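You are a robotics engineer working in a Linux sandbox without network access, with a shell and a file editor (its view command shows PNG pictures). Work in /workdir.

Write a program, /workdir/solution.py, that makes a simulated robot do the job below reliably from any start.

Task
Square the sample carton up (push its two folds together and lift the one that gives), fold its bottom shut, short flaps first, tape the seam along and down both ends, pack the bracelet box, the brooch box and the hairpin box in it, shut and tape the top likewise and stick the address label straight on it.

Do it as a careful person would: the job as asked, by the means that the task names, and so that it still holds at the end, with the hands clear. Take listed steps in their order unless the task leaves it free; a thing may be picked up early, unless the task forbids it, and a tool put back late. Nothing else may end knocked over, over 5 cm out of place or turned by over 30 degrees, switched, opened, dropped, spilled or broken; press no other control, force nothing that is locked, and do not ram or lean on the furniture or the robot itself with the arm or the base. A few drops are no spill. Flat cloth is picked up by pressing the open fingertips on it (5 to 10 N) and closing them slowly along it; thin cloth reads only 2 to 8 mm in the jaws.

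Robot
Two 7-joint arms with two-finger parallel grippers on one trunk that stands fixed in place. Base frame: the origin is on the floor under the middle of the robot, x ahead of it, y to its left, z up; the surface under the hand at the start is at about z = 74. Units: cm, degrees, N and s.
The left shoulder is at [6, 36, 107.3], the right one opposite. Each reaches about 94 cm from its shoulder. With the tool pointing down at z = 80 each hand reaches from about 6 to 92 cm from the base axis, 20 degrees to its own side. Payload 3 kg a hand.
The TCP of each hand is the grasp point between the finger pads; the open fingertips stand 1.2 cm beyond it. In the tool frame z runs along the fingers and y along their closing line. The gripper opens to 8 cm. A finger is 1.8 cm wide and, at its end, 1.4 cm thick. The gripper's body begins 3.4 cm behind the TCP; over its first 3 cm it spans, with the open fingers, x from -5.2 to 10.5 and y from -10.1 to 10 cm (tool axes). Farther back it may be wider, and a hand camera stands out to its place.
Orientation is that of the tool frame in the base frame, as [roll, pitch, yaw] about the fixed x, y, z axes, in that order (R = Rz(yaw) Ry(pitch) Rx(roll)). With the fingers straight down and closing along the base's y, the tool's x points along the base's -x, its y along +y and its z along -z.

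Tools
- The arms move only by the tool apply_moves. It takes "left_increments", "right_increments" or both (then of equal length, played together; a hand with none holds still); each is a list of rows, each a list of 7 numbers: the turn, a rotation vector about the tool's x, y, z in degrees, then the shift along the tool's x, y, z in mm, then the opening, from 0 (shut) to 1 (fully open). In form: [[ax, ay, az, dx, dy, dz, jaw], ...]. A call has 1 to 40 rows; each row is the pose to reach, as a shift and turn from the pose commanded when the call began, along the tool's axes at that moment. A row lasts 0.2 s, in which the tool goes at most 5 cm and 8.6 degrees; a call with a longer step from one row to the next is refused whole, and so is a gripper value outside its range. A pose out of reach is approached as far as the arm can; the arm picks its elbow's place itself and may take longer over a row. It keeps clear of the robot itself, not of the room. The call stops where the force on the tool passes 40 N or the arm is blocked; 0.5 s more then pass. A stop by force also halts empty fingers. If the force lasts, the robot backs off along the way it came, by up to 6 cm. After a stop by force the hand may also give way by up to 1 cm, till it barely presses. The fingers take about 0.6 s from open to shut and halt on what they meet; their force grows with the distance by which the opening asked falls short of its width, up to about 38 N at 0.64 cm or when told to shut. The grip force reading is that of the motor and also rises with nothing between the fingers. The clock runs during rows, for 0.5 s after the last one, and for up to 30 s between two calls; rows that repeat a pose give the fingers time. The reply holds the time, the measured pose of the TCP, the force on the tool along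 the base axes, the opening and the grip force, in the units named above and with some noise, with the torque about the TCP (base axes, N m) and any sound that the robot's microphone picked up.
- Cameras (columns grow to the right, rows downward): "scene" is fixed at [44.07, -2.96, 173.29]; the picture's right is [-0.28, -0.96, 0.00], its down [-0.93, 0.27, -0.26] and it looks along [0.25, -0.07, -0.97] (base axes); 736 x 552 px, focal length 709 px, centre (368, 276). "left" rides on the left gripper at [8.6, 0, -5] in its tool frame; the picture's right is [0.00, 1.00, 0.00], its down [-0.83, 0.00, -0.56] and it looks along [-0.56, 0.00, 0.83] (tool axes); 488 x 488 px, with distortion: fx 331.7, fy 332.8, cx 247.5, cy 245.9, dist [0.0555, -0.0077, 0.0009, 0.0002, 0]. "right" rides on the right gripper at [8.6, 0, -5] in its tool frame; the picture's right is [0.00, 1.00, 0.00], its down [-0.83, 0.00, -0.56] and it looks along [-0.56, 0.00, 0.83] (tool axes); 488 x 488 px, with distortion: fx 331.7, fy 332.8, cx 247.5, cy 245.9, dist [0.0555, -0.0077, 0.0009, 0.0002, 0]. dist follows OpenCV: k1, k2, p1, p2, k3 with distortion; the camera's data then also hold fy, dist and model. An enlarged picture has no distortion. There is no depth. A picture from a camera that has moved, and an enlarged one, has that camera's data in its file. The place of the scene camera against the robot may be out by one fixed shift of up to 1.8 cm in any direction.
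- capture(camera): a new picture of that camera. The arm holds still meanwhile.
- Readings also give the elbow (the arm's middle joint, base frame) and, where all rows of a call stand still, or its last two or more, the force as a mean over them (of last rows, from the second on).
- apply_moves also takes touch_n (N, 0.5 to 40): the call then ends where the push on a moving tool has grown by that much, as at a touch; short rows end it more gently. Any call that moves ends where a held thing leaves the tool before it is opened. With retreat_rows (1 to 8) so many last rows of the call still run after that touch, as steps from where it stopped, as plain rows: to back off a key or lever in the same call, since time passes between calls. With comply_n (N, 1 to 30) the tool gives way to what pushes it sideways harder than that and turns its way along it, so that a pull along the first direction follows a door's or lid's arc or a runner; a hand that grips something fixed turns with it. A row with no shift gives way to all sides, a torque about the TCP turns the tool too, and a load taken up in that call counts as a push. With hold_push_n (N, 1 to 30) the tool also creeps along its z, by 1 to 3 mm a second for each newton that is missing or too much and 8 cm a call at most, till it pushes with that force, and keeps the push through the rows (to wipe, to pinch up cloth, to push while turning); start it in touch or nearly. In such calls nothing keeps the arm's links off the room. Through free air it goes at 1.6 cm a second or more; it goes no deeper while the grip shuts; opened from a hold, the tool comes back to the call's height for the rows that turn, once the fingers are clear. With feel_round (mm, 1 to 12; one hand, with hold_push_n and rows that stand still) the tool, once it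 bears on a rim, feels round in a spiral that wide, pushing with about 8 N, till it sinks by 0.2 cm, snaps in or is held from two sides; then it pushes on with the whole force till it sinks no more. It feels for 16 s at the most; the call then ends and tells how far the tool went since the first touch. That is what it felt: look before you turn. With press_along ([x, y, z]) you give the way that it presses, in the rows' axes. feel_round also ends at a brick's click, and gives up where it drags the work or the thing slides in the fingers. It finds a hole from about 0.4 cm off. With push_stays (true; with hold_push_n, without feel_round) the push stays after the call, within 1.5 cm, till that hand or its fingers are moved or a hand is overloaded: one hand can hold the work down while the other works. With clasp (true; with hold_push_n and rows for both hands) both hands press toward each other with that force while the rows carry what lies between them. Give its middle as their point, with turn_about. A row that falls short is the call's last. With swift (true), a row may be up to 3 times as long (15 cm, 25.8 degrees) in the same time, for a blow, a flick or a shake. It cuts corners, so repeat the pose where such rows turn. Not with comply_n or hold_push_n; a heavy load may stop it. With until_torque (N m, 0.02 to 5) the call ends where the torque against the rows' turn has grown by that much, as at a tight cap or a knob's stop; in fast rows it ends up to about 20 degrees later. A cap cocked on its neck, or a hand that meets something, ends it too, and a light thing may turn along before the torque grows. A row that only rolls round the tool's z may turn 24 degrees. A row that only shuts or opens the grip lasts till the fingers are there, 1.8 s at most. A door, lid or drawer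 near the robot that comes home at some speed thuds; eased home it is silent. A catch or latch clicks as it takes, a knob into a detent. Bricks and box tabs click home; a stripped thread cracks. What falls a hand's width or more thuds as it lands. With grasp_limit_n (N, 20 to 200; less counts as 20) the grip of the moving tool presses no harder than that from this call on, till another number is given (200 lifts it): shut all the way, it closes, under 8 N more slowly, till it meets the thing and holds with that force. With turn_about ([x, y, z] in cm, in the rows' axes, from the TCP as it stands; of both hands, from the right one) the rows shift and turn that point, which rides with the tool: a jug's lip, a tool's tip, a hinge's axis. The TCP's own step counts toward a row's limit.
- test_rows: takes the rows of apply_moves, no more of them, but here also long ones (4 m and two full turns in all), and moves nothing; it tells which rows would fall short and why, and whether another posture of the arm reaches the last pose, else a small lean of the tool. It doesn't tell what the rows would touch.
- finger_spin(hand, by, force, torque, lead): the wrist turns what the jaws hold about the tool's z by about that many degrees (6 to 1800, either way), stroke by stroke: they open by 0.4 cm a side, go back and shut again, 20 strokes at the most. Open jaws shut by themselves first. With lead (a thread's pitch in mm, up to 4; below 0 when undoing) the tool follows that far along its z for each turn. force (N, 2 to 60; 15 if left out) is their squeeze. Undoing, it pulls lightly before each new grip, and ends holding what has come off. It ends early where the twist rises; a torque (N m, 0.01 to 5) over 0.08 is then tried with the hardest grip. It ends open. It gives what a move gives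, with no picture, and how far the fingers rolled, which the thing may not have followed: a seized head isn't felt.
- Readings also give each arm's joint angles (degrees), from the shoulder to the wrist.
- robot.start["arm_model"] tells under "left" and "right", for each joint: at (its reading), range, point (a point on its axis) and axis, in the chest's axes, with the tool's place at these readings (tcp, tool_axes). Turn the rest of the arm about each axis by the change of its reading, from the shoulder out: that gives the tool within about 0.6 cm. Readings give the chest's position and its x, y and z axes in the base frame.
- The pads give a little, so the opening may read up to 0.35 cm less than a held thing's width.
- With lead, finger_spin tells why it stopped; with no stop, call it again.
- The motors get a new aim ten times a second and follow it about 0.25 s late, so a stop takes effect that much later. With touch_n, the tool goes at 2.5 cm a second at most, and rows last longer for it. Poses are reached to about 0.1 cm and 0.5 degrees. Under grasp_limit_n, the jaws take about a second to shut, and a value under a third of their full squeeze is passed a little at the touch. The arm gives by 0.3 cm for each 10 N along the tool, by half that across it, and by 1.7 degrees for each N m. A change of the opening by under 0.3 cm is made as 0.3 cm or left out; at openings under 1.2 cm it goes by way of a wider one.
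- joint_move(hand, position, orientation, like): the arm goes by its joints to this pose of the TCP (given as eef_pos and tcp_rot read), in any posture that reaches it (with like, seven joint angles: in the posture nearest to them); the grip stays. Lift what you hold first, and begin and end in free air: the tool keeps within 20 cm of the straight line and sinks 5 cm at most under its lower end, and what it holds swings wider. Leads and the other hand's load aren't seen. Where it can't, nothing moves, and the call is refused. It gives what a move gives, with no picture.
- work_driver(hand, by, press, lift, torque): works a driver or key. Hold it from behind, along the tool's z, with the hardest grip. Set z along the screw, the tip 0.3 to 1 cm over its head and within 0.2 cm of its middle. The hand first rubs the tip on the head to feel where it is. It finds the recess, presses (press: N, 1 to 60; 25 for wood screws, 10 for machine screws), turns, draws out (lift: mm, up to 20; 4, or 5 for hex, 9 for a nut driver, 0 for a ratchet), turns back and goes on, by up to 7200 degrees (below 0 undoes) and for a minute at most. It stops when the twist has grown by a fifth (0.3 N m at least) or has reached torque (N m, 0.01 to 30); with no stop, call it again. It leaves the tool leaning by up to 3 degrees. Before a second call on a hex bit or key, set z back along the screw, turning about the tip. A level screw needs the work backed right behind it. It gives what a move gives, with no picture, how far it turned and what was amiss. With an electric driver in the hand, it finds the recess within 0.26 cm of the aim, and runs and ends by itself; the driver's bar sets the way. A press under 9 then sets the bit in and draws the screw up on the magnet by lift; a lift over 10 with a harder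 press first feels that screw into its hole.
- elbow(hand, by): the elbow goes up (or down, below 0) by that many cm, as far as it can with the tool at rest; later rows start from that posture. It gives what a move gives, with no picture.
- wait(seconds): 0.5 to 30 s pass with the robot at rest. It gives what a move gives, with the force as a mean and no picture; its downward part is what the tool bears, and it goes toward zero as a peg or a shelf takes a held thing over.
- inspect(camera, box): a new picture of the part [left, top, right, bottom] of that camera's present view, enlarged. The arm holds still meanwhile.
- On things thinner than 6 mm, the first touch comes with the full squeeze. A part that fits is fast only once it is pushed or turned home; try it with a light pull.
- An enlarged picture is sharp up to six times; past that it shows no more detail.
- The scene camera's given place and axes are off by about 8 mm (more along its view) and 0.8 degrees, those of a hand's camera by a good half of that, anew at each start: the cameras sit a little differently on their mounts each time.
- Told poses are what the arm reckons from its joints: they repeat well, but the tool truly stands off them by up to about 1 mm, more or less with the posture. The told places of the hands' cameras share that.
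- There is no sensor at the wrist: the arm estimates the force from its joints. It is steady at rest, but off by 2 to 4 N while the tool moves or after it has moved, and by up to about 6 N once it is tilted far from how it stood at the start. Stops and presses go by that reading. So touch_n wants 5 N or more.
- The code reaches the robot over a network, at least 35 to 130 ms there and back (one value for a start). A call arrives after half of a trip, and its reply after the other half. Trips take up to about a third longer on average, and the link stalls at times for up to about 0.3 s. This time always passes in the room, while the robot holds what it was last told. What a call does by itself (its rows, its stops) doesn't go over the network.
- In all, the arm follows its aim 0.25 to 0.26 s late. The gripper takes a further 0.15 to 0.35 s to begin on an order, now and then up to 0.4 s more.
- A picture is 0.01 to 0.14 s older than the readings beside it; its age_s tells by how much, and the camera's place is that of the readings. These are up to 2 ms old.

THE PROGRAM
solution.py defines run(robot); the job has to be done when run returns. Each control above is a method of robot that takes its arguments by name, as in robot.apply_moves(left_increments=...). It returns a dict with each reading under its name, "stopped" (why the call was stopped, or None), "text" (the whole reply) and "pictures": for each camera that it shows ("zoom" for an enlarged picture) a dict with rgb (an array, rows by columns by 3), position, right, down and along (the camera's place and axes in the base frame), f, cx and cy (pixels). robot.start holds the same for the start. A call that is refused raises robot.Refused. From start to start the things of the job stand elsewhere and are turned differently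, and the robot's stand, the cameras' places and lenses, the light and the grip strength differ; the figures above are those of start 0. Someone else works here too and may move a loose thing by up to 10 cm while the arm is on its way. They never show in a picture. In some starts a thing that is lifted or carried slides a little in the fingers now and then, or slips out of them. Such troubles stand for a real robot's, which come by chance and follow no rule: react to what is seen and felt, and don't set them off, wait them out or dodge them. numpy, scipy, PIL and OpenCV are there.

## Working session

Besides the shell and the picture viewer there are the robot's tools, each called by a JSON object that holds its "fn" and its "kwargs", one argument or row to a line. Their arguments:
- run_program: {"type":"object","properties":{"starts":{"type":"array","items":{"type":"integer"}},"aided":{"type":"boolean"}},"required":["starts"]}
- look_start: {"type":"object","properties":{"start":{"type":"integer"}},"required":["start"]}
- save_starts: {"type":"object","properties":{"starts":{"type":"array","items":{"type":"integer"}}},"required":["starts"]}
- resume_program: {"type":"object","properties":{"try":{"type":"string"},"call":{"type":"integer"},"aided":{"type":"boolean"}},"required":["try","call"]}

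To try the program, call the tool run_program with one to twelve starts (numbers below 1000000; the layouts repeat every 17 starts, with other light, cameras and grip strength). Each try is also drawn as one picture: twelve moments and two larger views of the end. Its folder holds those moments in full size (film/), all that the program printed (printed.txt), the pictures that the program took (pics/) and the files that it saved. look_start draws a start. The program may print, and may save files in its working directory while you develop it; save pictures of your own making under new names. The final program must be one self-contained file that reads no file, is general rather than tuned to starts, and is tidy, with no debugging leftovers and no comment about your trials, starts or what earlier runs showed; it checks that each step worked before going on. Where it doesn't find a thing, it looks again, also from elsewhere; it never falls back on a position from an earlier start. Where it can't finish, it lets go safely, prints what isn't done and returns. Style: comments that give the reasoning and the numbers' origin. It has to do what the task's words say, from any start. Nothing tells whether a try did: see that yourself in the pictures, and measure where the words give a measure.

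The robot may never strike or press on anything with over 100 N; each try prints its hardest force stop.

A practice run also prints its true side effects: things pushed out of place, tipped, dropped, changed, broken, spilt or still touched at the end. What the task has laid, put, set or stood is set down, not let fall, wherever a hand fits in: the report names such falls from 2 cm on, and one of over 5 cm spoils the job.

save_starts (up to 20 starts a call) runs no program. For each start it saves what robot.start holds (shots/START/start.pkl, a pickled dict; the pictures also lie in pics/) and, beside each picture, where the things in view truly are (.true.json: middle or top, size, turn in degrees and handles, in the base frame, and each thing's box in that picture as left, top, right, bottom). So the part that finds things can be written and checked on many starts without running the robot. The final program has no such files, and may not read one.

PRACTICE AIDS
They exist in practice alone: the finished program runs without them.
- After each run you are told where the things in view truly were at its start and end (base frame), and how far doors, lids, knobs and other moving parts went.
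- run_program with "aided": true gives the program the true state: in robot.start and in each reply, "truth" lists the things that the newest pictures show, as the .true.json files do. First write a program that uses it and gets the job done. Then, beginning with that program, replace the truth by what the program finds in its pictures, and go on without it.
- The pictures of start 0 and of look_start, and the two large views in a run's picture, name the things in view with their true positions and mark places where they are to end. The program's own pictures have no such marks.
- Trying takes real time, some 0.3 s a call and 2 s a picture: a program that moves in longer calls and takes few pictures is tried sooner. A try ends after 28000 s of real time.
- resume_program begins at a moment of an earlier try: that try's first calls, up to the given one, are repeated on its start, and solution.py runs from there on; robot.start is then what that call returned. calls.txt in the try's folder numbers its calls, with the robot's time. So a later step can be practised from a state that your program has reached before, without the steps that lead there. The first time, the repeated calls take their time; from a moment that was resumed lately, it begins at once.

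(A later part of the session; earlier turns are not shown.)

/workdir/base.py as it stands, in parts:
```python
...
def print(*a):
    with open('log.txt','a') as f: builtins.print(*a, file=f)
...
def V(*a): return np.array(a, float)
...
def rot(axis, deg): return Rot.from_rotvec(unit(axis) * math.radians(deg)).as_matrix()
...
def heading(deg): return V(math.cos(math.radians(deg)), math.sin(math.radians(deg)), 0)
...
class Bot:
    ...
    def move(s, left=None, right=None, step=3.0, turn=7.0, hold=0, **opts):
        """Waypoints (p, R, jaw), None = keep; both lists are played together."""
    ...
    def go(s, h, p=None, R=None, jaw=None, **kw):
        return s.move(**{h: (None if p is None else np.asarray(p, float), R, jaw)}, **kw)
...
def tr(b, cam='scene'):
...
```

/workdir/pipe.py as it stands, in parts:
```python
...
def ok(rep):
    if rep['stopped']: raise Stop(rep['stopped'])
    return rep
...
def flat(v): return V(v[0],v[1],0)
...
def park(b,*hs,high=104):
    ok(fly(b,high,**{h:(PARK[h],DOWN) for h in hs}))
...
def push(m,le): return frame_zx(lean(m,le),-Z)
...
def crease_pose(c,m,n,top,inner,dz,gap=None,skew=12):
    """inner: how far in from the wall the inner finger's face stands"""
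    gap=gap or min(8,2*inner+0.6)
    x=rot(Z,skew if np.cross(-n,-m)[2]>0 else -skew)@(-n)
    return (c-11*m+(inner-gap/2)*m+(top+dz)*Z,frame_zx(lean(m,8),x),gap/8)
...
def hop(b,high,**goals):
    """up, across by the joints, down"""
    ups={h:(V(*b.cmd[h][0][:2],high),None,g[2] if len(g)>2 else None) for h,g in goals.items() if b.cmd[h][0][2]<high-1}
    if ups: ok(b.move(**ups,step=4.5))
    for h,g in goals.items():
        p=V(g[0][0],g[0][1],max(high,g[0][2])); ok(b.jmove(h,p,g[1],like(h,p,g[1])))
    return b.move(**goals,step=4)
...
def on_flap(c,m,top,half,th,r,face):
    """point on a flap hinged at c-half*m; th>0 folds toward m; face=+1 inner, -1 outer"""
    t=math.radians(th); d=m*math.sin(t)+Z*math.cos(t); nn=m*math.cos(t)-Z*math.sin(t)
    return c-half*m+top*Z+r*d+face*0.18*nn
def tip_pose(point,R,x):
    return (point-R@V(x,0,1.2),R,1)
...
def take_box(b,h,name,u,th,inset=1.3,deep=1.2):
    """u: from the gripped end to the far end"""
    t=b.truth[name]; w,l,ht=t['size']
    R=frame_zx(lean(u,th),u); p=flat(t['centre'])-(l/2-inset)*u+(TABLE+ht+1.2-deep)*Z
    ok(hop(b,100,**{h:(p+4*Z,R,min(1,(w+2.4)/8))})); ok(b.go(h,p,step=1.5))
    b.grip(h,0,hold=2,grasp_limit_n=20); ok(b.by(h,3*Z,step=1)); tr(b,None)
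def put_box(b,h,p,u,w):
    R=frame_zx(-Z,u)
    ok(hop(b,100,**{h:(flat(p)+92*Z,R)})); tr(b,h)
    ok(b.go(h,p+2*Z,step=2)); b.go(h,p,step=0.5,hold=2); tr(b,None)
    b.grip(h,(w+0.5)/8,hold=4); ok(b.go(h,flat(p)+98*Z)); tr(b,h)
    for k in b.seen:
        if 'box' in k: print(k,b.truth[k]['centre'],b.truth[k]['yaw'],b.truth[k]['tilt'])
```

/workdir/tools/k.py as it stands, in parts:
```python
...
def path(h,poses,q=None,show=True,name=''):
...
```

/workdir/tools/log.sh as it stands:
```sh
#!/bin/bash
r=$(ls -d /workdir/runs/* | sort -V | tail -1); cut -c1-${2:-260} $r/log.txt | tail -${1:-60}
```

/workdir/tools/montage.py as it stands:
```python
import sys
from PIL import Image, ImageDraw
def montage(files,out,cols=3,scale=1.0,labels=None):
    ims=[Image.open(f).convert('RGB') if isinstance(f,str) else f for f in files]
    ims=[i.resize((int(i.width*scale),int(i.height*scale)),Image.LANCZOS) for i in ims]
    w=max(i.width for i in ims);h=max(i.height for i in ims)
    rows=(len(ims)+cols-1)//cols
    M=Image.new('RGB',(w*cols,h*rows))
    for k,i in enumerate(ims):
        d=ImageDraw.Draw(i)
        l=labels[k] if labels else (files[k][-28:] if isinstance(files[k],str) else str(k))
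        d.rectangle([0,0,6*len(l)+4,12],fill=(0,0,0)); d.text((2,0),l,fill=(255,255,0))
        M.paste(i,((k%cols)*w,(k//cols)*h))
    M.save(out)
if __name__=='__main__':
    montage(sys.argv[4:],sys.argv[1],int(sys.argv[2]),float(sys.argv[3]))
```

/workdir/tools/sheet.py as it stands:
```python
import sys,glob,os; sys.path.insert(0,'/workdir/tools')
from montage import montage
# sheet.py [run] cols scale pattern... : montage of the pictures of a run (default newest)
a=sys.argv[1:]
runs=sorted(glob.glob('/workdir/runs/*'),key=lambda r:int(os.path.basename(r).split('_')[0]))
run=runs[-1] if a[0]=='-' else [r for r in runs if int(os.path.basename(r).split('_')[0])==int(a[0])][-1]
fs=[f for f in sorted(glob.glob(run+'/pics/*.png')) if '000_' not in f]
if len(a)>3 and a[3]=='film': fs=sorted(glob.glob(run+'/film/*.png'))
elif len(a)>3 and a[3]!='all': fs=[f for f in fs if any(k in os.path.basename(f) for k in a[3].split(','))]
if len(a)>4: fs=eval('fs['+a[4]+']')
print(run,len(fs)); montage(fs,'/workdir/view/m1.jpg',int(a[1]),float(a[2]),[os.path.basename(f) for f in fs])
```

```bash
cd /workdir && sed -n '4,$p' runs/044_start4/solution.py; sed -n '4,$p' runs/046_start4/solution.py; cut -c1-170 runs/033_start4/log.txt | head -30; cat >> pipe.py <<'EOF'
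def top_shorts(b,c,a,top=83.4):
    n=np.cross(Z,a)
    both=lambda inner,dz,gap=None,skew=12: dict(left=crease_pose(c,a,n,top,inner,dz,gap,skew),right=crease_pose(c,-a,n,top,inner,dz,gap,skew))
    s=both(-2.8,4.6,8)
    ok(hop(b,100,right=s['right'],left=s['left'])); tr(b,None)
    for q in ((-0.5,4.4,8),(1.4,3.8,8),(2.4,2.4,8),(2.4,1,8),(2.4,-2,8),(1.3,-2,None)):
        ok(b.move(**both(*q),step=0.8,hold=2)); tr(b,None)
    ok(b.move(**both(2.6,-2,8),step=1,hold=3)); ok(b.move(**both(2.6,6,8),step=1,hold=3)); tr(b)
def top_longs(b,c,a,top=83.8):
    n=np.cross(Z,a)
    def P(m,o,dz,le): return tip_pose(c+(o-7.68)*m+(top+dz)*Z,push(m,le),-0.9)
    both=lambda *q: dict(right=P(n,*q),left=P(-n,*q))
    ok(hop(b,100,**both(-9,4,22))); ok(b.move(**both(-9,0.2,22)))
    for q in ((-6.7,0.2,22),(-5.8,2.1,22),(-4.1,4.1,25),(-1.9,4.7,30),(0,4.7,32),(2,4.4,32),(3.8,3.3,32),(4.5,2.0,32),(4.5,0.3,32)):
        ok(b.move(**both(*q),step=0.7)); tr(b,None)
    ok(b.move(**both(1,8,32))); tr(b)
EOF
cat > solution.py <<'EOF'
import sys; sys.path.insert(0,'/workdir')
from pipe import *
def run(robot):
    b = Bot(robot)
    def where():
        tr(b); a=heading(b.truth['sample carton']['yaw']); return flat(b.truth['sample carton']['centre'])-7.68*np.cross(Z,a),a,np.cross(Z,a)
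    try:
        c,a,n=where()
        top_shorts(b,c,a)
        c,a,n=where()
        top_longs(b,c,a)
        park(b,'left','right'); tr(b)
    except Stop as e: print('STOP',e); tr(b)
EOF
```

```text
    b = Bot(robot); b.jaw['right']=0
    try:
        c=V(55.9,-8.7,0); a=heading(-59); n=np.cross(Z,a); t=-a; top=91.56; GRIP=grip_T(23.4,3.3,0)
        G=lambda s,z,L: gun_pose(c+s*t+(top+z)*Z,t,L,GRIP)
        H=lambda z: (c+2*t+6.3*n+(top+1.5+z)*Z,push(-n,35),0.6)
        ok(b.go('left',c+14*t+14*n+103*Z))
        p,R,_=H(6); ok(b.jmove('left',p+3*n,R,like=[-20,60,50,80,20,90,-110]))
        ok(b.go('left',*H(1))); b.go('left',*H(-0.5),step=0.4,hold=2); tr(b); print(b.joints('left'),b.last['left_elbow'])
        for s,L in ((3,20),(9,50)):
            ok(b.go('right',*G(s,1.0,L),step=1,turn=3,hold=2)); print(b.joints('right')); tr(b); gt(b)
        ok(b.move(right=[G(11,1.0,50),G(11.8,0.5,50),G(12.1,-0.3,50),G(12,-1,50)],step=0.4,hold=2)); tr(b,None)
        ok(b.go('right',*G(12,-3,50),step=0.5,hold=2)); ok(b.go('right',*G(12,-5,50),step=0.5,hold=2)); print(b.joints('right')); tr(b); gt(b)
        for L,s in ((42,12),(36,12.1),(30,12.3),(24,12.6)): ok(b.go('right',*G(s,-5,L),step=0.5,turn=2,hold=2))
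        print(b.joints('right'))
        ok(b.go('right',*G(15,-5,30),step=0.5,hold=2)); ok(b.go('right',*G(18,3,30),step=1,hold=2)); ok(b.go('right',*G(0,12,0)))
        b.by('left',8*Z); 
        pv,Rv=view_pose(c+12*t+90*Z,-0.5*n-t-0.7*Z,24,t)
        ok(b.jmove('left',pv,Rv,like('left',pv,Rv))); b.cap('left'); tr(b)
    except Stop as e: print('STOP',e); tr(b)
    b = Bot(robot); b.jaw['right']=0
    try:
        c=V(55.9,-8.7,0); a=heading(-59); n=np.cross(Z,a); t=-a; top=91.56; GRIP=grip_T(23.4,3.3,0)
        G=lambda s,z,L: gun_pose(c+s*t+(top+z)*Z,t,L,GRIP)
        H=lambda z: (c+2*t+6.3*n+(top+1.5+z)*Z,push(-n,35),0.6)
        for q in ((12,1.0),(12.7,0.5),(12.5,-0.6),(11.7,-0.9),(11.2,-0.9),(11.2,-2),(11.2,-3),(11.2,-4),(11.2,-5)): ok(b.go('right',*G(*q,50),step=0.4,hold=2))
        b.cap(); gt(b)
        for L,s in ((46,11.4),(42,11.5),(38,11.7),(34,11.9)): ok(b.go('right',*G(s,-5,L),step=0.5,turn=2,hold=2))
        ok(b.go('right',*G(15,-5,30),step=0.5,hold=2)); ok(b.go('right',*G(18,3,30),step=1,hold=2)); ok(b.go('right',*G(0,12,0)))
        b.by('left',8*Z); 
        pv,Rv=view_pose(c+12*t+90*Z,-0.5*n-t-0.7*Z,24,t)
        ok(b.jmove('left',pv,Rv,like('left',pv,Rv))); b.cap('left'); tr(b)
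    except Stop as e: print('STOP',e); tr(b)
   T C[48.9, -13.6, 86.4] y-58.0 t90 in[55.3, -9.4, 90.6] -58.0 bb=-1 bw=93 fb=-1 ft=0 lb=60 lt=-0 lw=87 rb=85 rt=0 rw=87
#2 t119.4 L [47.2 3.8 89.1] e0.1/0 F[-1 -1 4] w8.0/0 R [63.3 -23.4 89.2] e0.1/1 F[2 0 -2] w8.0/0 
#3 t124.2 L [48.7 1.3 97.2] e0.1/0 F[-0 -0 2] w8.0/0 R [62.0 -20.0 97.2] e0.1/0 F[0 0 0] w8.0/0 
   T C[48.9, -13.6, 86.4] y-58.0 t90 in[55.3, -9.4, 90.6] -58.0 bb=-1 bt=1 bw=93 fb=-1 ft=0 lb=60 lt=-0 lw=87 rb=85 rt=0
#5 t127.1 L [48.7 1.1 89.4] e0.2/1 F[0 -2 6] w8.0/0 R [62.0 -20.0 89.3] e0.2/0 F[-0 2 5] w8.0/0 
   T C[48.8, -13.4, 86.4] y-57.0 t90 in[55.2, -9.3, 90.6] -57.0 bb=-1 bt=1 bw=93 fb=-1 ft=1 lb=132 lt=-0 lw=87 rb=131 rt=0
#6 t128.4 L [48.8 1.0 89.3] e0.2/1 F[-0 -0 4] w8.0/0 R [61.8 -19.8 89.3] e0.2/1 F[1 0 3] w8.0/0 
#7 t131.0 L [48.8 1.1 96.2] e0.0/0 F[-1 -1 0] w8.0/0 R [61.9 -19.9 96.2] e0.1/0 F[1 1 -2] w8.0/0 
   T C[48.7, -13.3, 86.4] y-58.0 t90 in[55.1, -9.2, 90.6] -58.0 bb=-1 bt=1 bw=93 fb=-1 lb=73 lt=-0 lw=87 rb=92 rt=0 rw=87
#9 t133.8 L [48.6 1.2 89.4] e0.2/1 F[0 -2 6] w8.0/0 R [62.0 -19.9 89.4] e0.2/1 F[1 2 4] w8.0/0 
   T C[48.7, -13.2, 86.4] y-58.0 t90 in[55.2, -9.1, 90.6] -58.0 bb=-1 bt=1 bw=93 fb=-1 lb=131 lt=-0 lw=87 rb=133 rt=0 rw=87
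#10 t135.4 L [49.4 0.0 89.4] e0.2/0 F[2 -3 6] w3.3/2 R [61.1 -18.8 89.2] e0.3/1 F[-2 4 -1] w3.3/2 
   T C[48.8, -12.7, 86.4] y-58.0 t90 in[55.2, -8.6, 90.6] -58.0 bb=-1 bw=94 fb=-1 ft=-0 lb=144 lt=-0 lw=86 rb=154 rt=0 rw=86
#11 t136.9 L [48.7 1.1 89.2] e0.0/0 F[0 -2 2] w8.0/0 R [61.9 -19.8 89.2] e0.1/0 F[-1 1 0] w8.0/1 
#12 t139.5 L [48.8 1.1 96.2] e0.1/0 F[1 1 1] w8.0/0 R [61.9 -19.9 96.1] e0.1/0 F[1 0 -0] w8.0/0 
   T C[48.7, -13.2, 86.4] y-58.0 t90 in[55.3, -9.1, 90.6] -58.0 bb=-1 bt=1 bw=93 fb=-1 lb=105 lt=-0 lw=87 rb=105 rt=0 rw=87
#14 t142.3 L [48.6 1.2 89.4] e0.2/1 F[-0 -2 5] w8.0/1 R [61.9 -20.0 89.3] e0.1/0 F[0 2 2] w8.0/1 
   T C[48.7, -13.2, 86.4] y-58.0 t90 in[55.2, -9.1, 90.6] -58.0 bb=-1 bt=1 bw=93 fb=-1 lb=132 lt=-0 lw=87 rb=134 rt=0 rw=87
#15 t143.9 L [49.3 0.1 89.2] e0.1/0 F[2 -2 1] w3.2/2 R [61.2 -18.8 89.1] e0.2/1 F[-1 4 1] w3.2/2 
   T C[49.0, -12.8, 86.4] y-58.0 t90 in[55.5, -8.8, 90.6] -58.0 bb=-1 bw=95 fb=-1 ft=0 lb=153 lt=-0 lw=85 rb=150 rt=0 rw=85
#16 t145.6 L [49.3 0.1 89.2] e0.1/0 F[1 -2 1] w1.9/1 R [61.2 -18.8 89.1] e0.2/0 F[-1 3 -1] w1.9/3 
   T C[48.9, -12.3, 86.4] y-58.0 t90 in[55.4, -8.2, 90.6] -58.0 bb=-1 bw=99 fb=-1 ft=0 lb=164 lt=-0 lw=81 rb=165 rt=0 rw=81
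#17 t147.7 L [48.7 1.0 89.2] e0.1/0 F[0 -0 1] w8.0/0 R [61.9 -19.9 89.1] e0.1/1 F[-0 1 -0] w8.0/0 
#18 t150.2 L [48.8 1.1 96.2] e0.1/0 F[-1 0 -1] w8.0/0 R [61.9 -19.8 96.2] e0.1/1 F[1 -0 -2] w8.0/0 
   T C[49.1, -14.2, 86.4] y-54.0 t90 in[55.3, -9.7, 90.6] -54.0 bb=-1 bt=1 bw=99 fb=-1 lb=164 lt=-0 lw=81 rb=164 rt=0 rw=81
```

{"fn": "resume_program", "kwargs": {
  "try": "051_start4",
  "call": 238,
  "aided": true
}}

```text
start 4: the program ran to its end; ended at 430 s after 10 calls; force stops 1, the hardest at 40 N; side effects: sample carton left top is still touched; sample carton right top is still touched; picture: runs/052_start4/film.png
truly, at the start (base frame, cm): sample carton middle [66.5, -14.0, 74.2], turned -93.0 degrees; bracelet box middle [68.0, 6.8, 75.6], turned 150.0 degrees; sample carton inside top [62.3, -13.8, 81.8], turned -93.0 degrees; brooch box middle [51.8, 11.8, 75.8], turned -61.0 degrees; hairpin box middle [51.0, 26.4, 75.5], turned 151.0 degrees; address label middle [78.5, 17.6, 81.5], turned -98.0 degrees; sample carton back bottom flap middle [57.1, -28.5, 75.1], turned to 0.0 degrees (shut 90.0, open 0.0); sample carton front bottom flap middle [57.9, -13.5, 74.2], turned to 0.0 degrees (shut 90.0, open 0.0); sample carton left bottom flap middle [58.5, -10.1, 74.8], turned to 0.0 degrees (shut 90.0, open 0.0); sample carton back wall middle [65.7, -29.0, 75.1], turned to 178.0 degrees (shut 90.0, open 0.0); sample carton left wall middle [66.7, -10.5, 74.8], turned to 2.0 degrees (shut 90.0, open 0.0); sample carton back top flap middle [74.3, -29.5, 75.1], turned to 0.0 degrees (shut 90.0, open 0.0); label feeder middle [81.0, 17.2, 77.7], turned -98.0 degrees; sample carton front top flap middle [75.2, -14.5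, 74.2], turned to 0.0 degrees (shut 90.0, open 0.0); sample carton left top flap middle [75.0, -11.0, 74.8], turned to 0.0 degrees (shut 90.0, open 0.0); blue tape gun middle [68.7, -51.2, 76.9], turned 13.0 degrees
truly, at the end (base frame, cm): sample carton middle [61.2, -5.5, 79.0], turned -55.0 degrees; bracelet box middle [53.4, -11.6, 76.3], turned 43.0 degrees; brooch box middle [55.2, -10.1, 79.7], turned -146.0 degrees; hairpin box middle [57.3, -7.9, 76.2], turned -134.0 degrees; address label middle [78.5, 17.6, 81.5], turned -98.0 degrees; sample carton right wall middle [61.6, -19.4, 79.0], turned to 87.4 degrees (shut 90.0, open 0.0); sample carton right top flap middle [59.7, -16.9, 81.2], turned to 124.8 degrees (shut 90.0, open 0.0); sample carton left wall middle [48.7, -1.1, 79.0], turned to 87.4 degrees (shut 90.0, open 0.0); sample carton left top flap middle [51.0, -4.1, 82.8], turned to 98.6 degrees (shut 90.0, open 0.0); sample carton right bottom flap middle [59.3, -16.3, 74.6], turned to 89.9 degrees (shut 90.0, open 0.0); sample carton left bottom flap middle [51.0, -4.2, 74.6], turned to 89.9 degrees (shut 90.0, open 0.0); sample carton back wall middle [49.1, -15.0, 79.0], turned to 92.6 degrees (shut 90.0, open 0.0); sample carton back bottom flap middle [52.2, -12.8, 74.2], turned to 90.2 degrees (shut 90.0, open 0.0); sample carton front bottom flap middle [58.1, -7.7, 74.2], turned to 90.2 degrees (shut 90.0, open 0.0); sample carton front top flap middle [64.2, -3.4, 84.9], turned to -74.0 degrees (shut 90.0, open 0.0); sample carton back top flap middle [46.1, -17.1, 84.8], turned to -75.5 degrees (shut 90.0, open 0.0)
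truly, parts that move: sample carton back bottom flap turns from 90 (shut) to 0 (open) degrees: 0 at the start, 0 to 90.3 on the way, 90.2 at the end; sample carton front bottom flap turns from 90 (shut) to 0 (open) degrees: 0 at the start, 0 to 90.3 on the way, 90.2 at the end; sample carton left bottom flap turns from 90 (shut) to 0 (open) degrees: 0 at the start, 0 to 90 on the way, 89.9 at the end; sample carton back wall turns from 90 (shut) to 0 (open) degrees: 178 at the start, 92.6 to 178 on the way, 92.6 at the end; sample carton left wall turns from 90 (shut) to 0 (open) degrees: 2 at the start, 2 to 87.4 on the way, 87.4 at the end; sample carton back top flap turns from 90 (shut) to 0 (open) degrees: 0 at the start, -83.8 to 0 on the way, -75.5 at the end; sample carton front top flap turns from 90 (shut) to 0 (open) degrees: 0 at the start, -82.9 to 0 on the way, -74 at the end; sample carton left top flap turns from 90 (shut) to 0 (open) degrees: 0 at the start, -2.1 to 98.6 on the way, 98.6 at the end
```

```bash
cd /workdir && tools/log.sh 70 200; python3 tools/sheet.py - 3 0.6 scene
```

```text
   T C[61.3, -5.8, 79.0] y-56.0 t90 bb=90 bt=-76 bw=93 ft=-74 lt=-2 lw=87 rb=90 rt=1 rw=87
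#2 t417.9 J R [64.9 -24.8 100.0] e0.0/0 F[0 1 -1] w8.0/0 [  1.8  14.9   7.7 109.3   5.9  59.7 -39.9] 
#3 t420.4 J L [45.0 4.7 100.0] e0.0/0 F[-0 0 1] w5.7/0 [ 34.8  -6.    3.4 139.    4.6  39.6  56.8] 
#4 t422.3 L [44.9 4.7 88.0] e0.1/0 F[-0 2 2] w8.0/0 R [64.9 -24.8 88.0] e0.1/0 F[0 0 -2] w8.0/0 
   T C[61.3, -5.8, 79.0] y-56.0 t90 bb=90 bt=-76 bw=93 fb=90 ft=-74 lb=90 lt=-2 lw=87 rb=90 rt=1 rw=87
#5 t423.8 L [46.2 2.9 87.8] e0.1/0 F[-4 6 2] w7.9/0 R [63.7 -23.1 87.9] e0.3/0 F[5 -5 -1] w7.9/0 
   T C[61.1, -5.5, 79.0] y-55.0 t90 bb=90 bt=-76 bw=93 fb=90 ft=-74 lb=90 lt=15 lw=87 rb=90 rt=16 rw=87
#6 t425.4 L [47.2 1.3 87.2] e0.2/0 F[-5 5 1] w7.9/0 R [62.7 -21.5 87.3] e0.2/0 F[4 -5 -2] w7.9/0 
   T C[61.1, -5.4, 79.0] y-55.0 t90 bb=90 bt=-76 bw=93 fb=90 ft=-74 lb=90 lt=42 lw=87 rb=90 rt=42 rw=87
#7 t426.9 L [47.8 0.5 85.9] e0.2/0 F[-4 6 4] w7.9/0 R [62.1 -20.7 86.0] e0.3/0 F[5 -4 2] w7.9/0 
   T C[61.1, -5.4, 79.0] y-55.0 t90 bb=90 bt=-76 bw=93 fb=90 ft=-74 lb=90 lt=64 lw=87 rb=90 rt=63 rw=87
#8 t428.3 L [48.0 0.2 84.7] e0.4/1 F[2 -1 7] w8.0/1 R [61.9 -20.4 84.6] e0.3/1 F[-3 1 6] w8.0/0 
   T C[61.1, -5.4, 79.0] y-55.0 t90 bb=90 bt=-76 bw=93 fb=90 ft=-74 lb=90 lt=79 lw=87 rb=90 rt=81 rw=87
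#9 t429.9 L [48.2 -0.0 83.6] e2.2/4 F[-0 -1 6] w8.0/1 R [61.9 -20.3 82.0] e0.7/1 F[-0 0 2] w8.0/0 row 6 (left hand): the force on the tool passed its limit at 40 N (the readings
STOP stopped in row 6 (left hand): the force on the tool passed its limit at 40 N (the readings are from after the stop); the commanded pose is now the measured one
   T C[61.2, -5.5, 79.0] y-55.0 t90 bb=90 bt=-76 bw=93 fb=90 ft=-74 lb=90 lt=98 lw=87 rb=90 rt=125 rw=87
/workdir/runs/052_start4 3
```

```bash
cd /workdir && python3 - <<'EOF'
s=open('pipe.py').read()
i=s.index('def top_longs')
s=s[:i]+'''def long_pose(c,a,top,o,dz,le):
    n=np.cross(Z,a)
    def P(m): return tip_pose(c+(o-7.68)*m+(top+dz)*Z,push(m,le),-0.9)
    return dict(right=P(n),left=P(-n))
def raise_longs(b,c,a,top=83.8):
    both=lambda *q: long_pose(c,a,top,*q)
    ok(hop(b,100,**both(-9,4,22))); ok(b.move(**both(-9,0.2,22)))
    for q in ((-6.7,0.2,22),(-5.8,2.1,22),(-4.1,4.1,25),(-1.9,4.7,30),(0,4.7,32),(2.6,4.2,32)):
        ok(b.move(**both(*q),step=0.7)); tr(b,None)
    ok(b.move(**both(-4,7,32))); tr(b)
def close_longs(b,c,a,top=83.8):
    both=lambda *q: long_pose(c,a,top,*q)
    ok(hop(b,top+16,**both(-4,6,32))); ok(b.move(**both(-3,4.7,32)))
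    for q in ((0,4.7,32),(2,4.4,32),(3.8,3.3,32),(4.5,2.0,32),(4.5,0.1,32)):
        ok(b.move(**both(*q),step=0.7)); tr(b,None)
    ok(b.move(**both(1,8,32))); tr(b)
'''
open('pipe.py','w').write(s)
EOF
cat > solution.py <<'EOF'
import sys; sys.path.insert(0,'/workdir')
from pipe import *
def run(robot):
    b = Bot(robot)
    def where():
        tr(b); a=heading(b.truth['sample carton']['yaw']); return flat(b.truth['sample carton']['centre'])-7.68*np.cross(Z,a),a,np.cross(Z,a)
    try:
        c,a,n=where()
        raise_longs(b,c,a)
        c,a,n=where()
        top_shorts(b,c,a)
        c,a,n=where()
        close_longs(b,c,a)
        park(b,'left','right'); tr(b)
    except Stop as e: print('STOP',e); tr(b)
EOF
```

```text
(no output)
```

{"fn": "resume_program", "kwargs": {
  "try": "051_start4",
  "call": 238,
  "aided": true
}}

```text
start 4: the program ran to its end; ended at 452 s after 24 calls; force stops 1, the hardest at 40 N; side effects: sample carton left top is still touched; sample carton right top is still touched; picture: runs/053_start4/film.png
truly, at the start (base frame, cm): sample carton middle [66.5, -14.0, 74.2], turned -93.0 degrees; bracelet box middle [68.0, 6.8, 75.6], turned 150.0 degrees; sample carton inside top [62.3, -13.8, 81.8], turned -93.0 degrees; brooch box middle [51.8, 11.8, 75.8], turned -61.0 degrees; hairpin box middle [51.0, 26.4, 75.5], turned 151.0 degrees; address label middle [78.5, 17.6, 81.5], turned -98.0 degrees; sample carton back bottom flap middle [57.1, -28.5, 75.1], turned to 0.0 degrees (shut 90.0, open 0.0); sample carton front bottom flap middle [57.9, -13.5, 74.2], turned to 0.0 degrees (shut 90.0, open 0.0); sample carton left bottom flap middle [58.5, -10.1, 74.8], turned to 0.0 degrees (shut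 90.0, open 0.0); sample carton back wall middle [65.7, -29.0, 75.1], turned to 178.0 degrees (shut 90.0, open 0.0); sample carton left wall middle [66.7, -10.5, 74.8], turned to 2.0 degrees (shut 90.0, open 0.0); sample carton back top flap middle [74.3, -29.5, 75.1], turned to 0.0 degrees (shut 90.0, open 0.0); label feeder middle [81.0, 17.2, 77.7], turned -98.0 degrees; sample carton front top flap middle [75.2, -14.5, 74.2], turned to 0.0 degrees (shut 90.0, open 0.0); sample carton left top flap middle [75.0, -11.0, 74.8], turned to 0.0 degrees (shut 90.0, open 0.0); blue tape gun middle [68.7, -51.2, 76.9], turned 13.0 degrees
truly, at the end (base frame, cm): sample carton middle [67.2, -2.1, 79.0], turned -55.0 degrees; bracelet box middle [59.4, -8.0, 76.3], turned 42.0 degrees; brooch box middle [61.2, -6.5, 79.7], turned -146.0 degrees; hairpin box middle [63.3, -4.4, 76.2], turned -135.0 degrees; address label middle [78.5, 17.6, 81.5], turned -98.0 degrees; sample carton right wall middle [67.6, -15.9, 79.0], turned to 87.4 degrees (shut 90.0, open 0.0); sample carton right top flap middle [65.6, -13.4, 81.3], turned to 123.0 degrees (shut 90.0, open 0.0); sample carton left wall middle [54.7, 2.4, 79.0], turned to 87.4 degrees (shut 90.0, open 0.0); sample carton left top flap middle [57.0, -0.6, 82.9], turned to 97.7 degrees (shut 90.0, open 0.0); sample carton right bottom flap middle [65.2, -12.9, 74.6], turned to 89.9 degrees (shut 90.0, open 0.0); sample carton back wall middle [55.0, -11.4, 79.0], turned to 92.6 degrees (shut 90.0, open 0.0); sample carton back bottom flap middle [58.2, -9.2, 74.2], turned to 90.2 degrees (shut 90.0, open 0.0); sample carton front top flap middle [67.2, -2.1, 87.6], turned to 0.4 degrees (shut 90.0, open 0.0); sample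 carton front bottom flap middle [64.1, -4.3, 74.2], turned to 90.2 degrees (shut 90.0, open 0.0); sample carton back top flap middle [52.4, -13.3, 85.9], turned to -56.7 degrees (shut 90.0, open 0.0); label feeder middle [81.0, 17.2, 77.7], turned -98.0 degrees
truly, parts that move: sample carton back bottom flap turns from 90 (shut) to 0 (open) degrees: 0 at the start, 0 to 90.2 on the way, 90.2 at the end; sample carton front bottom flap turns from 90 (shut) to 0 (open) degrees: 0 at the start, 0 to 90.2 on the way, 90.2 at the end; sample carton left bottom flap turns from 90 (shut) to 0 (open) degrees: 0 at the start, 0 to 89.9 on the way, 89.9 at the end; sample carton back wall turns from 90 (shut) to 0 (open) degrees: 178 at the start, 92.6 to 178 on the way, 92.6 at the end; sample carton left wall turns from 90 (shut) to 0 (open) degrees: 2 at the start, 2 to 87.4 on the way, 87.4 at the end; sample carton back top flap turns from 90 (shut) to 0 (open) degrees: 0 at the start, -75.6 to 0 on the way, -56.7 at the end; sample carton front top flap turns from 90 (shut) to 0 (open) degrees: 0 at the start, -74.1 to 35.9 on the way, 0.4 at the end; sample carton left top flap turns from 90 (shut) to 0 (open) degrees: 0 at the start, -1.5 to 97.7 on the way, 97.7 at the end
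```

```bash
cd /workdir && tools/log.sh 90 170 | sed 's/bb=90 //; s/fb=90 //; s/lb=90 //; s/rb=90 //; s/bw=93 //; s/ rw=87//'; python3 tools/sheet.py - 3 0.6 scene
```

```text
   T C[61.3, -5.8, 79.0] y-56.0 t90 bt=-76 ft=-74 lt=-2 lw=87 rt=1
#2 t417.7 J R [40.0 -20.2 100.0] e0.0/0 F[1 1 -2] w8.0/0 [  5.5 -35.7  25.3 168.4  37.5  26.7 -35.6] 
#3 t421.6 J L [69.8 -0.1 100.0] e0.0/0 F[1 1 1] w5.7/0 [  13.8   50.1   19.7   55.     4.3   87.2 -118.4] 
#4 t423.1 L [69.9 -0.1 88.6] e0.1/0 F[-0 2 1] w8.0/0 R [40.1 -20.1 88.6] e0.1/0 F[0 1 -0] w8.0/0 
#5 t424.2 L [69.9 -0.1 84.8] e0.1/0 F[-1 1 2] w8.0/0 R [40.1 -20.1 84.8] e0.1/0 F[-1 1 -0] w8.0/0 
#6 t425.7 L [67.9 -1.4 84.8] e0.0/0 F[2 1 -1] w8.0/0 R [42.0 -18.8 84.8] e0.0/0 F[-2 -0 1] w8.0/0 
   T C[61.4, -5.8, 79.0] y-56.0 t90 bt=-75 ft=-74 lt=-2 lw=87 rt=1
#7 t427.8 L [67.2 -1.8 86.6] e0.0/0 F[1 1 0] w8.0/0 R [42.7 -18.3 86.7] e0.0/0 F[-0 1 -1] w8.0/0 
   T C[61.5, -5.8, 79.0] y-56.0 t90 bt=-59 ft=-56 lt=-2 lw=87 rt=1
#8 t429.2 L [65.8 -2.7 88.6] e0.1/0 F[1 2 -1] w8.0/0 R [44.1 -17.4 88.6] e0.0/0 F[-1 0 -1] w8.0/0 
   T C[61.6, -5.7, 79.0] y-56.0 t90 bt=-40 ft=-37 lt=-2 lw=87 rt=1
#9 t430.5 L [64.1 -4.0 89.2] e0.1/0 F[4 2 -1] w8.0/0 R [45.8 -16.3 89.3] e0.2/0 F[-4 -4 6] w8.0/0 
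   T C[62.3, -5.2, 79.0] y-56.0 t90 bt=-31 ft=-8 lt=-2 lw=87 rt=1
#10 t431.7 L [62.5 -5.1 89.0] e0.1/0 F[3 1 -0] w8.0/0 R [47.3 -15.2 89.1] e0.2/0 F[-4 -2 5] w8.0/0 
   T C[63.9, -4.1, 79.0] y-56.0 t90 in[57.6, -8.4, 74.8] -56.0 bt=-32 ft=36 lt=-2 lw=87 rt=1
#11 t433.1 L [60.3 -6.5 88.5] e0.1/0 F[2 1 1] w8.0/0 R [49.6 -13.7 88.6] e0.1/0 F[-1 1 -0] w8.0/0 
   T C[67.0, -2.1, 79.0] y-56.0 t90 in[60.6, -6.4, 74.8] -56.0 bt=-41 ft=13 lt=-2 lw=87 rt=1
#12 t434.2 L [65.8 -2.7 91.4] e0.1/0 F[0 3 1] w8.0/0 R [44.1 -17.4 91.3] e0.0/0 F[-0 0 -2] w8.0/0 
   T C[67.1, -2.1, 79.0] y-56.0 t90 bt=-56 ft=1 lt=-2 lw=87 rt=1
   T C[67.1, -2.1, 79.0] y-56.0 t90 bt=-56 ft=1 lt=-2 lw=87 rt=1
#15 t435.8 L [65.7 -2.8 100.0] e0.1/0 F[0 1 -0] w8.0/0 R [44.1 -17.4 100.0] e0.0/0 F[-0 2 -0] w8.0/0 
#16 t438.6 J R [70.7 -21.1 100.0] e0.1/0 F[-0 0 -1] w8.0/0 [  6.1  25.5   5.8  93.5   5.4  64.1 -37. ] 
#17 t443.2 J L [50.8 8.4 100.1] e0.1/0 F[-0 -0 2] w8.0/0 [ 27.6  -1.7   3.4 133.8   5.4  40.9  49.3] 
#18 t444.5 L [50.8 8.4 88.0] e0.1/0 F[1 0 0] w8.0/0 R [70.7 -21.2 88.0] e0.0/0 F[0 1 -0] w8.0/0 
   T C[67.1, -2.1, 79.0] y-56.0 t90 bt=-56 ft=1 lt=-2 lw=87 rt=1
#19 t446.1 L [52.0 6.6 87.8] e0.2/0 F[-6 5 1] w7.9/0 R [69.5 -19.5 87.8] e0.2/0 F[5 -5 -0] w7.9/0 
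   T C[66.9, -1.9, 79.0] y-56.0 t90 bt=-57 ft=1 lt=16 lw=87 rt=15
#20 t447.6 L [53.0 5.0 87.1] e0.2/0 F[-5 6 0] w7.8/0 R [68.5 -17.8 87.3] e0.2/0 F[4 -5 -0] w7.9/0 
   T C[67.0, -2.0, 79.0] y-55.0 t90 bt=-57 ft=1 lt=40 lw=87 rt=44
#21 t449.2 L [53.7 4.2 85.9] e0.2/0 F[-4 8 4] w7.9/0 R [67.9 -17.0 86.0] e0.2/0 F[3 -5 1] w7.9/0 
   T C[67.0, -2.0, 79.0] y-55.0 t90 bt=-57 ft=1 lt=62 lw=87 rt=65
#22 t450.5 L [53.9 3.9 84.8] e0.4/1 F[2 0 6] w8.0/2 R [67.7 -16.6 84.7] e0.4/1 F[-3 1 6] w8.0/0 
   T C[67.1, -2.0, 79.0] y-55.0 t90 bt=-57 ft=0 lt=78 lw=87 rt=81
#23 t452.1 L [54.2 3.7 83.6] e2.3/3 F[1 2 6] w8.0/1 R [67.8 -16.5 82.0] e0.7/1 F[0 0 2] w8.0/0 row 6 (left hand): the force on the tool passed its limit at 40 N (the read
STOP stopped in row 6 (left hand): the force on the tool passed its limit at 40 N (the readings are from after the stop); the commanded pose is now the measured one
   T C[67.2, -2.1, 79.0] y-55.0 t90 bt=-57 ft=0 lt=98 lw=87 rt=123
/workdir/runs/053_start4 5
```

```bash
cd /workdir
python3 - <<'EOF'
s=open('pipe.py').read()
s+='''
def fold_longs(b,c,a,top,th0,r=5.2):
    n=np.cross(Z,a)
    def P(m,th,out=0,up=0):
        le=float(np.interp(th,[-30,0,90],[20,25,38]))
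        R=push(m,le)
        if th<-le: pt=on_flap(c,m,top,7.68,th,7.5,-1)+(7.5-r)*R[:,2]
        else: pt=on_flap(c,m,top,7.68,th,r,-1)
        return tip_pose(pt-out*m+up*Z,R,-0.9)
    both=lambda *q: dict(right=P(n,*q),left=P(-n,*q))
    ok(hop(b,top+16,**both(th0,2.5,3))); ok(b.move(**both(th0,2.5))); ok(b.move(**both(th0),step=0.7))
    for th in np.arange(th0+15,100,15):
        ok(b.move(**both(min(th,93)),step=0.7)); tr(b,None)
    ok(b.move(**both(60,3,6))); tr(b)
'''
open('pipe.py','w').write(s)
EOF
cat > solution.py <<'EOF'
import sys; sys.path.insert(0,'/workdir')
from pipe import *
def run(robot):
    b = Bot(robot)
    def where():
        tr(b); a=heading(b.truth['sample carton']['yaw']); n=np.cross(Z,a); return flat(b.truth['sample carton']['centre'])-7.68*n+0.35*a,a,n
    def along(name,toward):
        u=heading(b.truth[name]['yaw']+90); return u if u@toward>0 else -u
    try:
        park(b,'right','left'); b.go('left',V(45,45,104))
        c,a,n=where()
        take_box(b,'left','brooch box',along('brooch box',Y),20)
        c,a,n=where(); u=rot(Z,14)@a
        put_box(b,'left',c+1.9*a-2.0*n+80.8*Z,-u,5.2)
        take_box(b,'left','hairpin box',along('hairpin box',-Y),20)
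        c,a,n=where(); u=rot(Z,10)@a
        put_box(b,'left',c-2.9*a+2.4*n+80.8*Z,u,4.4)
        take_box(b,'left','bracelet box',along('bracelet box',-Y),0,4.0,1.9)
        c,a,n=where()
        put_box(b,'left',c+1.25*n+81.0*Z,-n,5.0)
        park(b,'left')
        c,a,n=where()
        top_shorts(b,c,a)
        c,a,n=where()
        fold_longs(b,c,a,83.8,-75)
        park(b,'left','right'); tr(b)
    except Stop as e: print('STOP',e); tr(b)
EOF
```

```text
(no output)
```

{"fn": "resume_program", "kwargs": {
  "try": "049_start4",
  "call": 189,
  "aided": true
}}

```text
start 4: the program ran to its end; ended at 458 s after 79 calls; force stops 1, the hardest at 40 N; side effects: sample carton back top is still touched; sample carton front top is still touched; picture: runs/054_start4/film.png
truly, at the start (base frame, cm): sample carton middle [66.5, -14.0, 74.2], turned -93.0 degrees; bracelet box middle [68.0, 6.8, 75.6], turned 150.0 degrees; sample carton inside top [62.3, -13.8, 81.8], turned -93.0 degrees; brooch box middle [51.8, 11.8, 75.8], turned -61.0 degrees; hairpin box middle [51.0, 26.4, 75.5], turned 151.0 degrees; address label middle [78.5, 17.6, 81.5], turned -98.0 degrees; sample carton back bottom flap middle [57.1, -28.5, 75.1], turned to 0.0 degrees (shut 90.0, open 0.0); sample carton front bottom flap middle [57.9, -13.5, 74.2], turned to 0.0 degrees (shut 90.0, open 0.0); sample carton left bottom flap middle [58.5, -10.1, 74.8], turned to 0.0 degrees (shut 90.0, open 0.0); sample carton back wall middle [65.7, -29.0, 75.1], turned to 178.0 degrees (shut 90.0, open 0.0); sample carton left wall middle [66.7, -10.5, 74.8], turned to 2.0 degrees (shut 90.0, open 0.0); sample carton back top flap middle [74.3, -29.5, 75.1],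 turned to 0.0 degrees (shut 90.0, open 0.0); label feeder middle [81.0, 17.2, 77.7], turned -98.0 degrees; sample carton front top flap middle [75.2, -14.5, 74.2], turned to 0.0 degrees (shut 90.0, open 0.0); sample carton left top flap middle [75.0, -11.0, 74.8], turned to 0.0 degrees (shut 90.0, open 0.0); blue tape gun middle [68.7, -51.2, 76.9], turned 13.0 degrees
truly, at the end (base frame, cm): sample carton middle [60.6, -5.9, 79.0], turned -55.0 degrees; bracelet box middle [54.9, -10.5, 79.8], turned 124.0 degrees; brooch box middle [53.2, -12.6, 76.4], turned 52.0 degrees; hairpin box middle [56.5, -8.6, 76.2], turned -134.0 degrees; address label middle [78.5, 17.6, 81.5], turned -98.0 degrees; sample carton back top flap middle [49.7, -14.5, 87.3], turned to 22.6 degrees (shut 90.0, open 0.0); sample carton front top flap middle [60.6, -6.0, 87.6], turned to 0.6 degrees (shut 90.0, open 0.0); sample carton back wall middle [48.5, -15.4, 79.0], turned to 92.6 degrees (shut 90.0, open 0.0); sample carton right top flap middle [58.7, -16.8, 83.5], turned to 88.1 degrees (shut 90.0, open 0.0); sample carton left top flap middle [50.3, -4.5, 84.3], turned to 76.9 degrees (shut 90.0, open 0.0); sample carton back bottom flap middle [51.6, -13.2, 74.2], turned to 90.2 degrees (shut 90.0, open 0.0); sample carton front bottom flap middle [57.5, -8.2, 74.2], turned to 90.2 degrees (shut 90.0, open 0.0); sample carton right wall middle [61.0, -19.8, 79.0], turned to 87.4 degrees (shut 90.0, open 0.0); sample carton left wall middle [48.1, -1.5, 79.0], turned to 87.4 degrees (shut 90.0, open 0.0); sample carton right bottom flap middle [58.7, -16.8, 74.6], turned to 89.9 degrees (shut 90.0, open 0.0); sample carton left bottom flap middle [50.4, -4.6, 74.6], turned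 to 89.9 degrees (shut 90.0, open 0.0)
truly, parts that move: sample carton back bottom flap turns from 90 (shut) to 0 (open) degrees: 0 at the start, 0 to 90.3 on the way, 90.2 at the end; sample carton front bottom flap turns from 90 (shut) to 0 (open) degrees: 0 at the start, 0 to 90.3 on the way, 90.2 at the end; sample carton left bottom flap turns from 90 (shut) to 0 (open) degrees: 0 at the start, 0 to 90 on the way, 89.9 at the end; sample carton back wall turns from 90 (shut) to 0 (open) degrees: 178 at the start, 92.6 to 178 on the way, 92.6 at the end; sample carton left wall turns from 90 (shut) to 0 (open) degrees: 2 at the start, 2 to 87.4 on the way, 87.4 at the end; sample carton back top flap turns from 90 (shut) to 0 (open) degrees: 0 at the start, -84.3 to 22.7 on the way, 22.6 at the end; sample carton front top flap turns from 90 (shut) to 0 (open) degrees: 0 at the start, -117.3 to 0.8 on the way, 0.6 at the end; sample carton left top flap turns from 90 (shut) to 0 (open) degrees: 0 at the start, 0 to 144.3 on the way, 76.9 at the end
```

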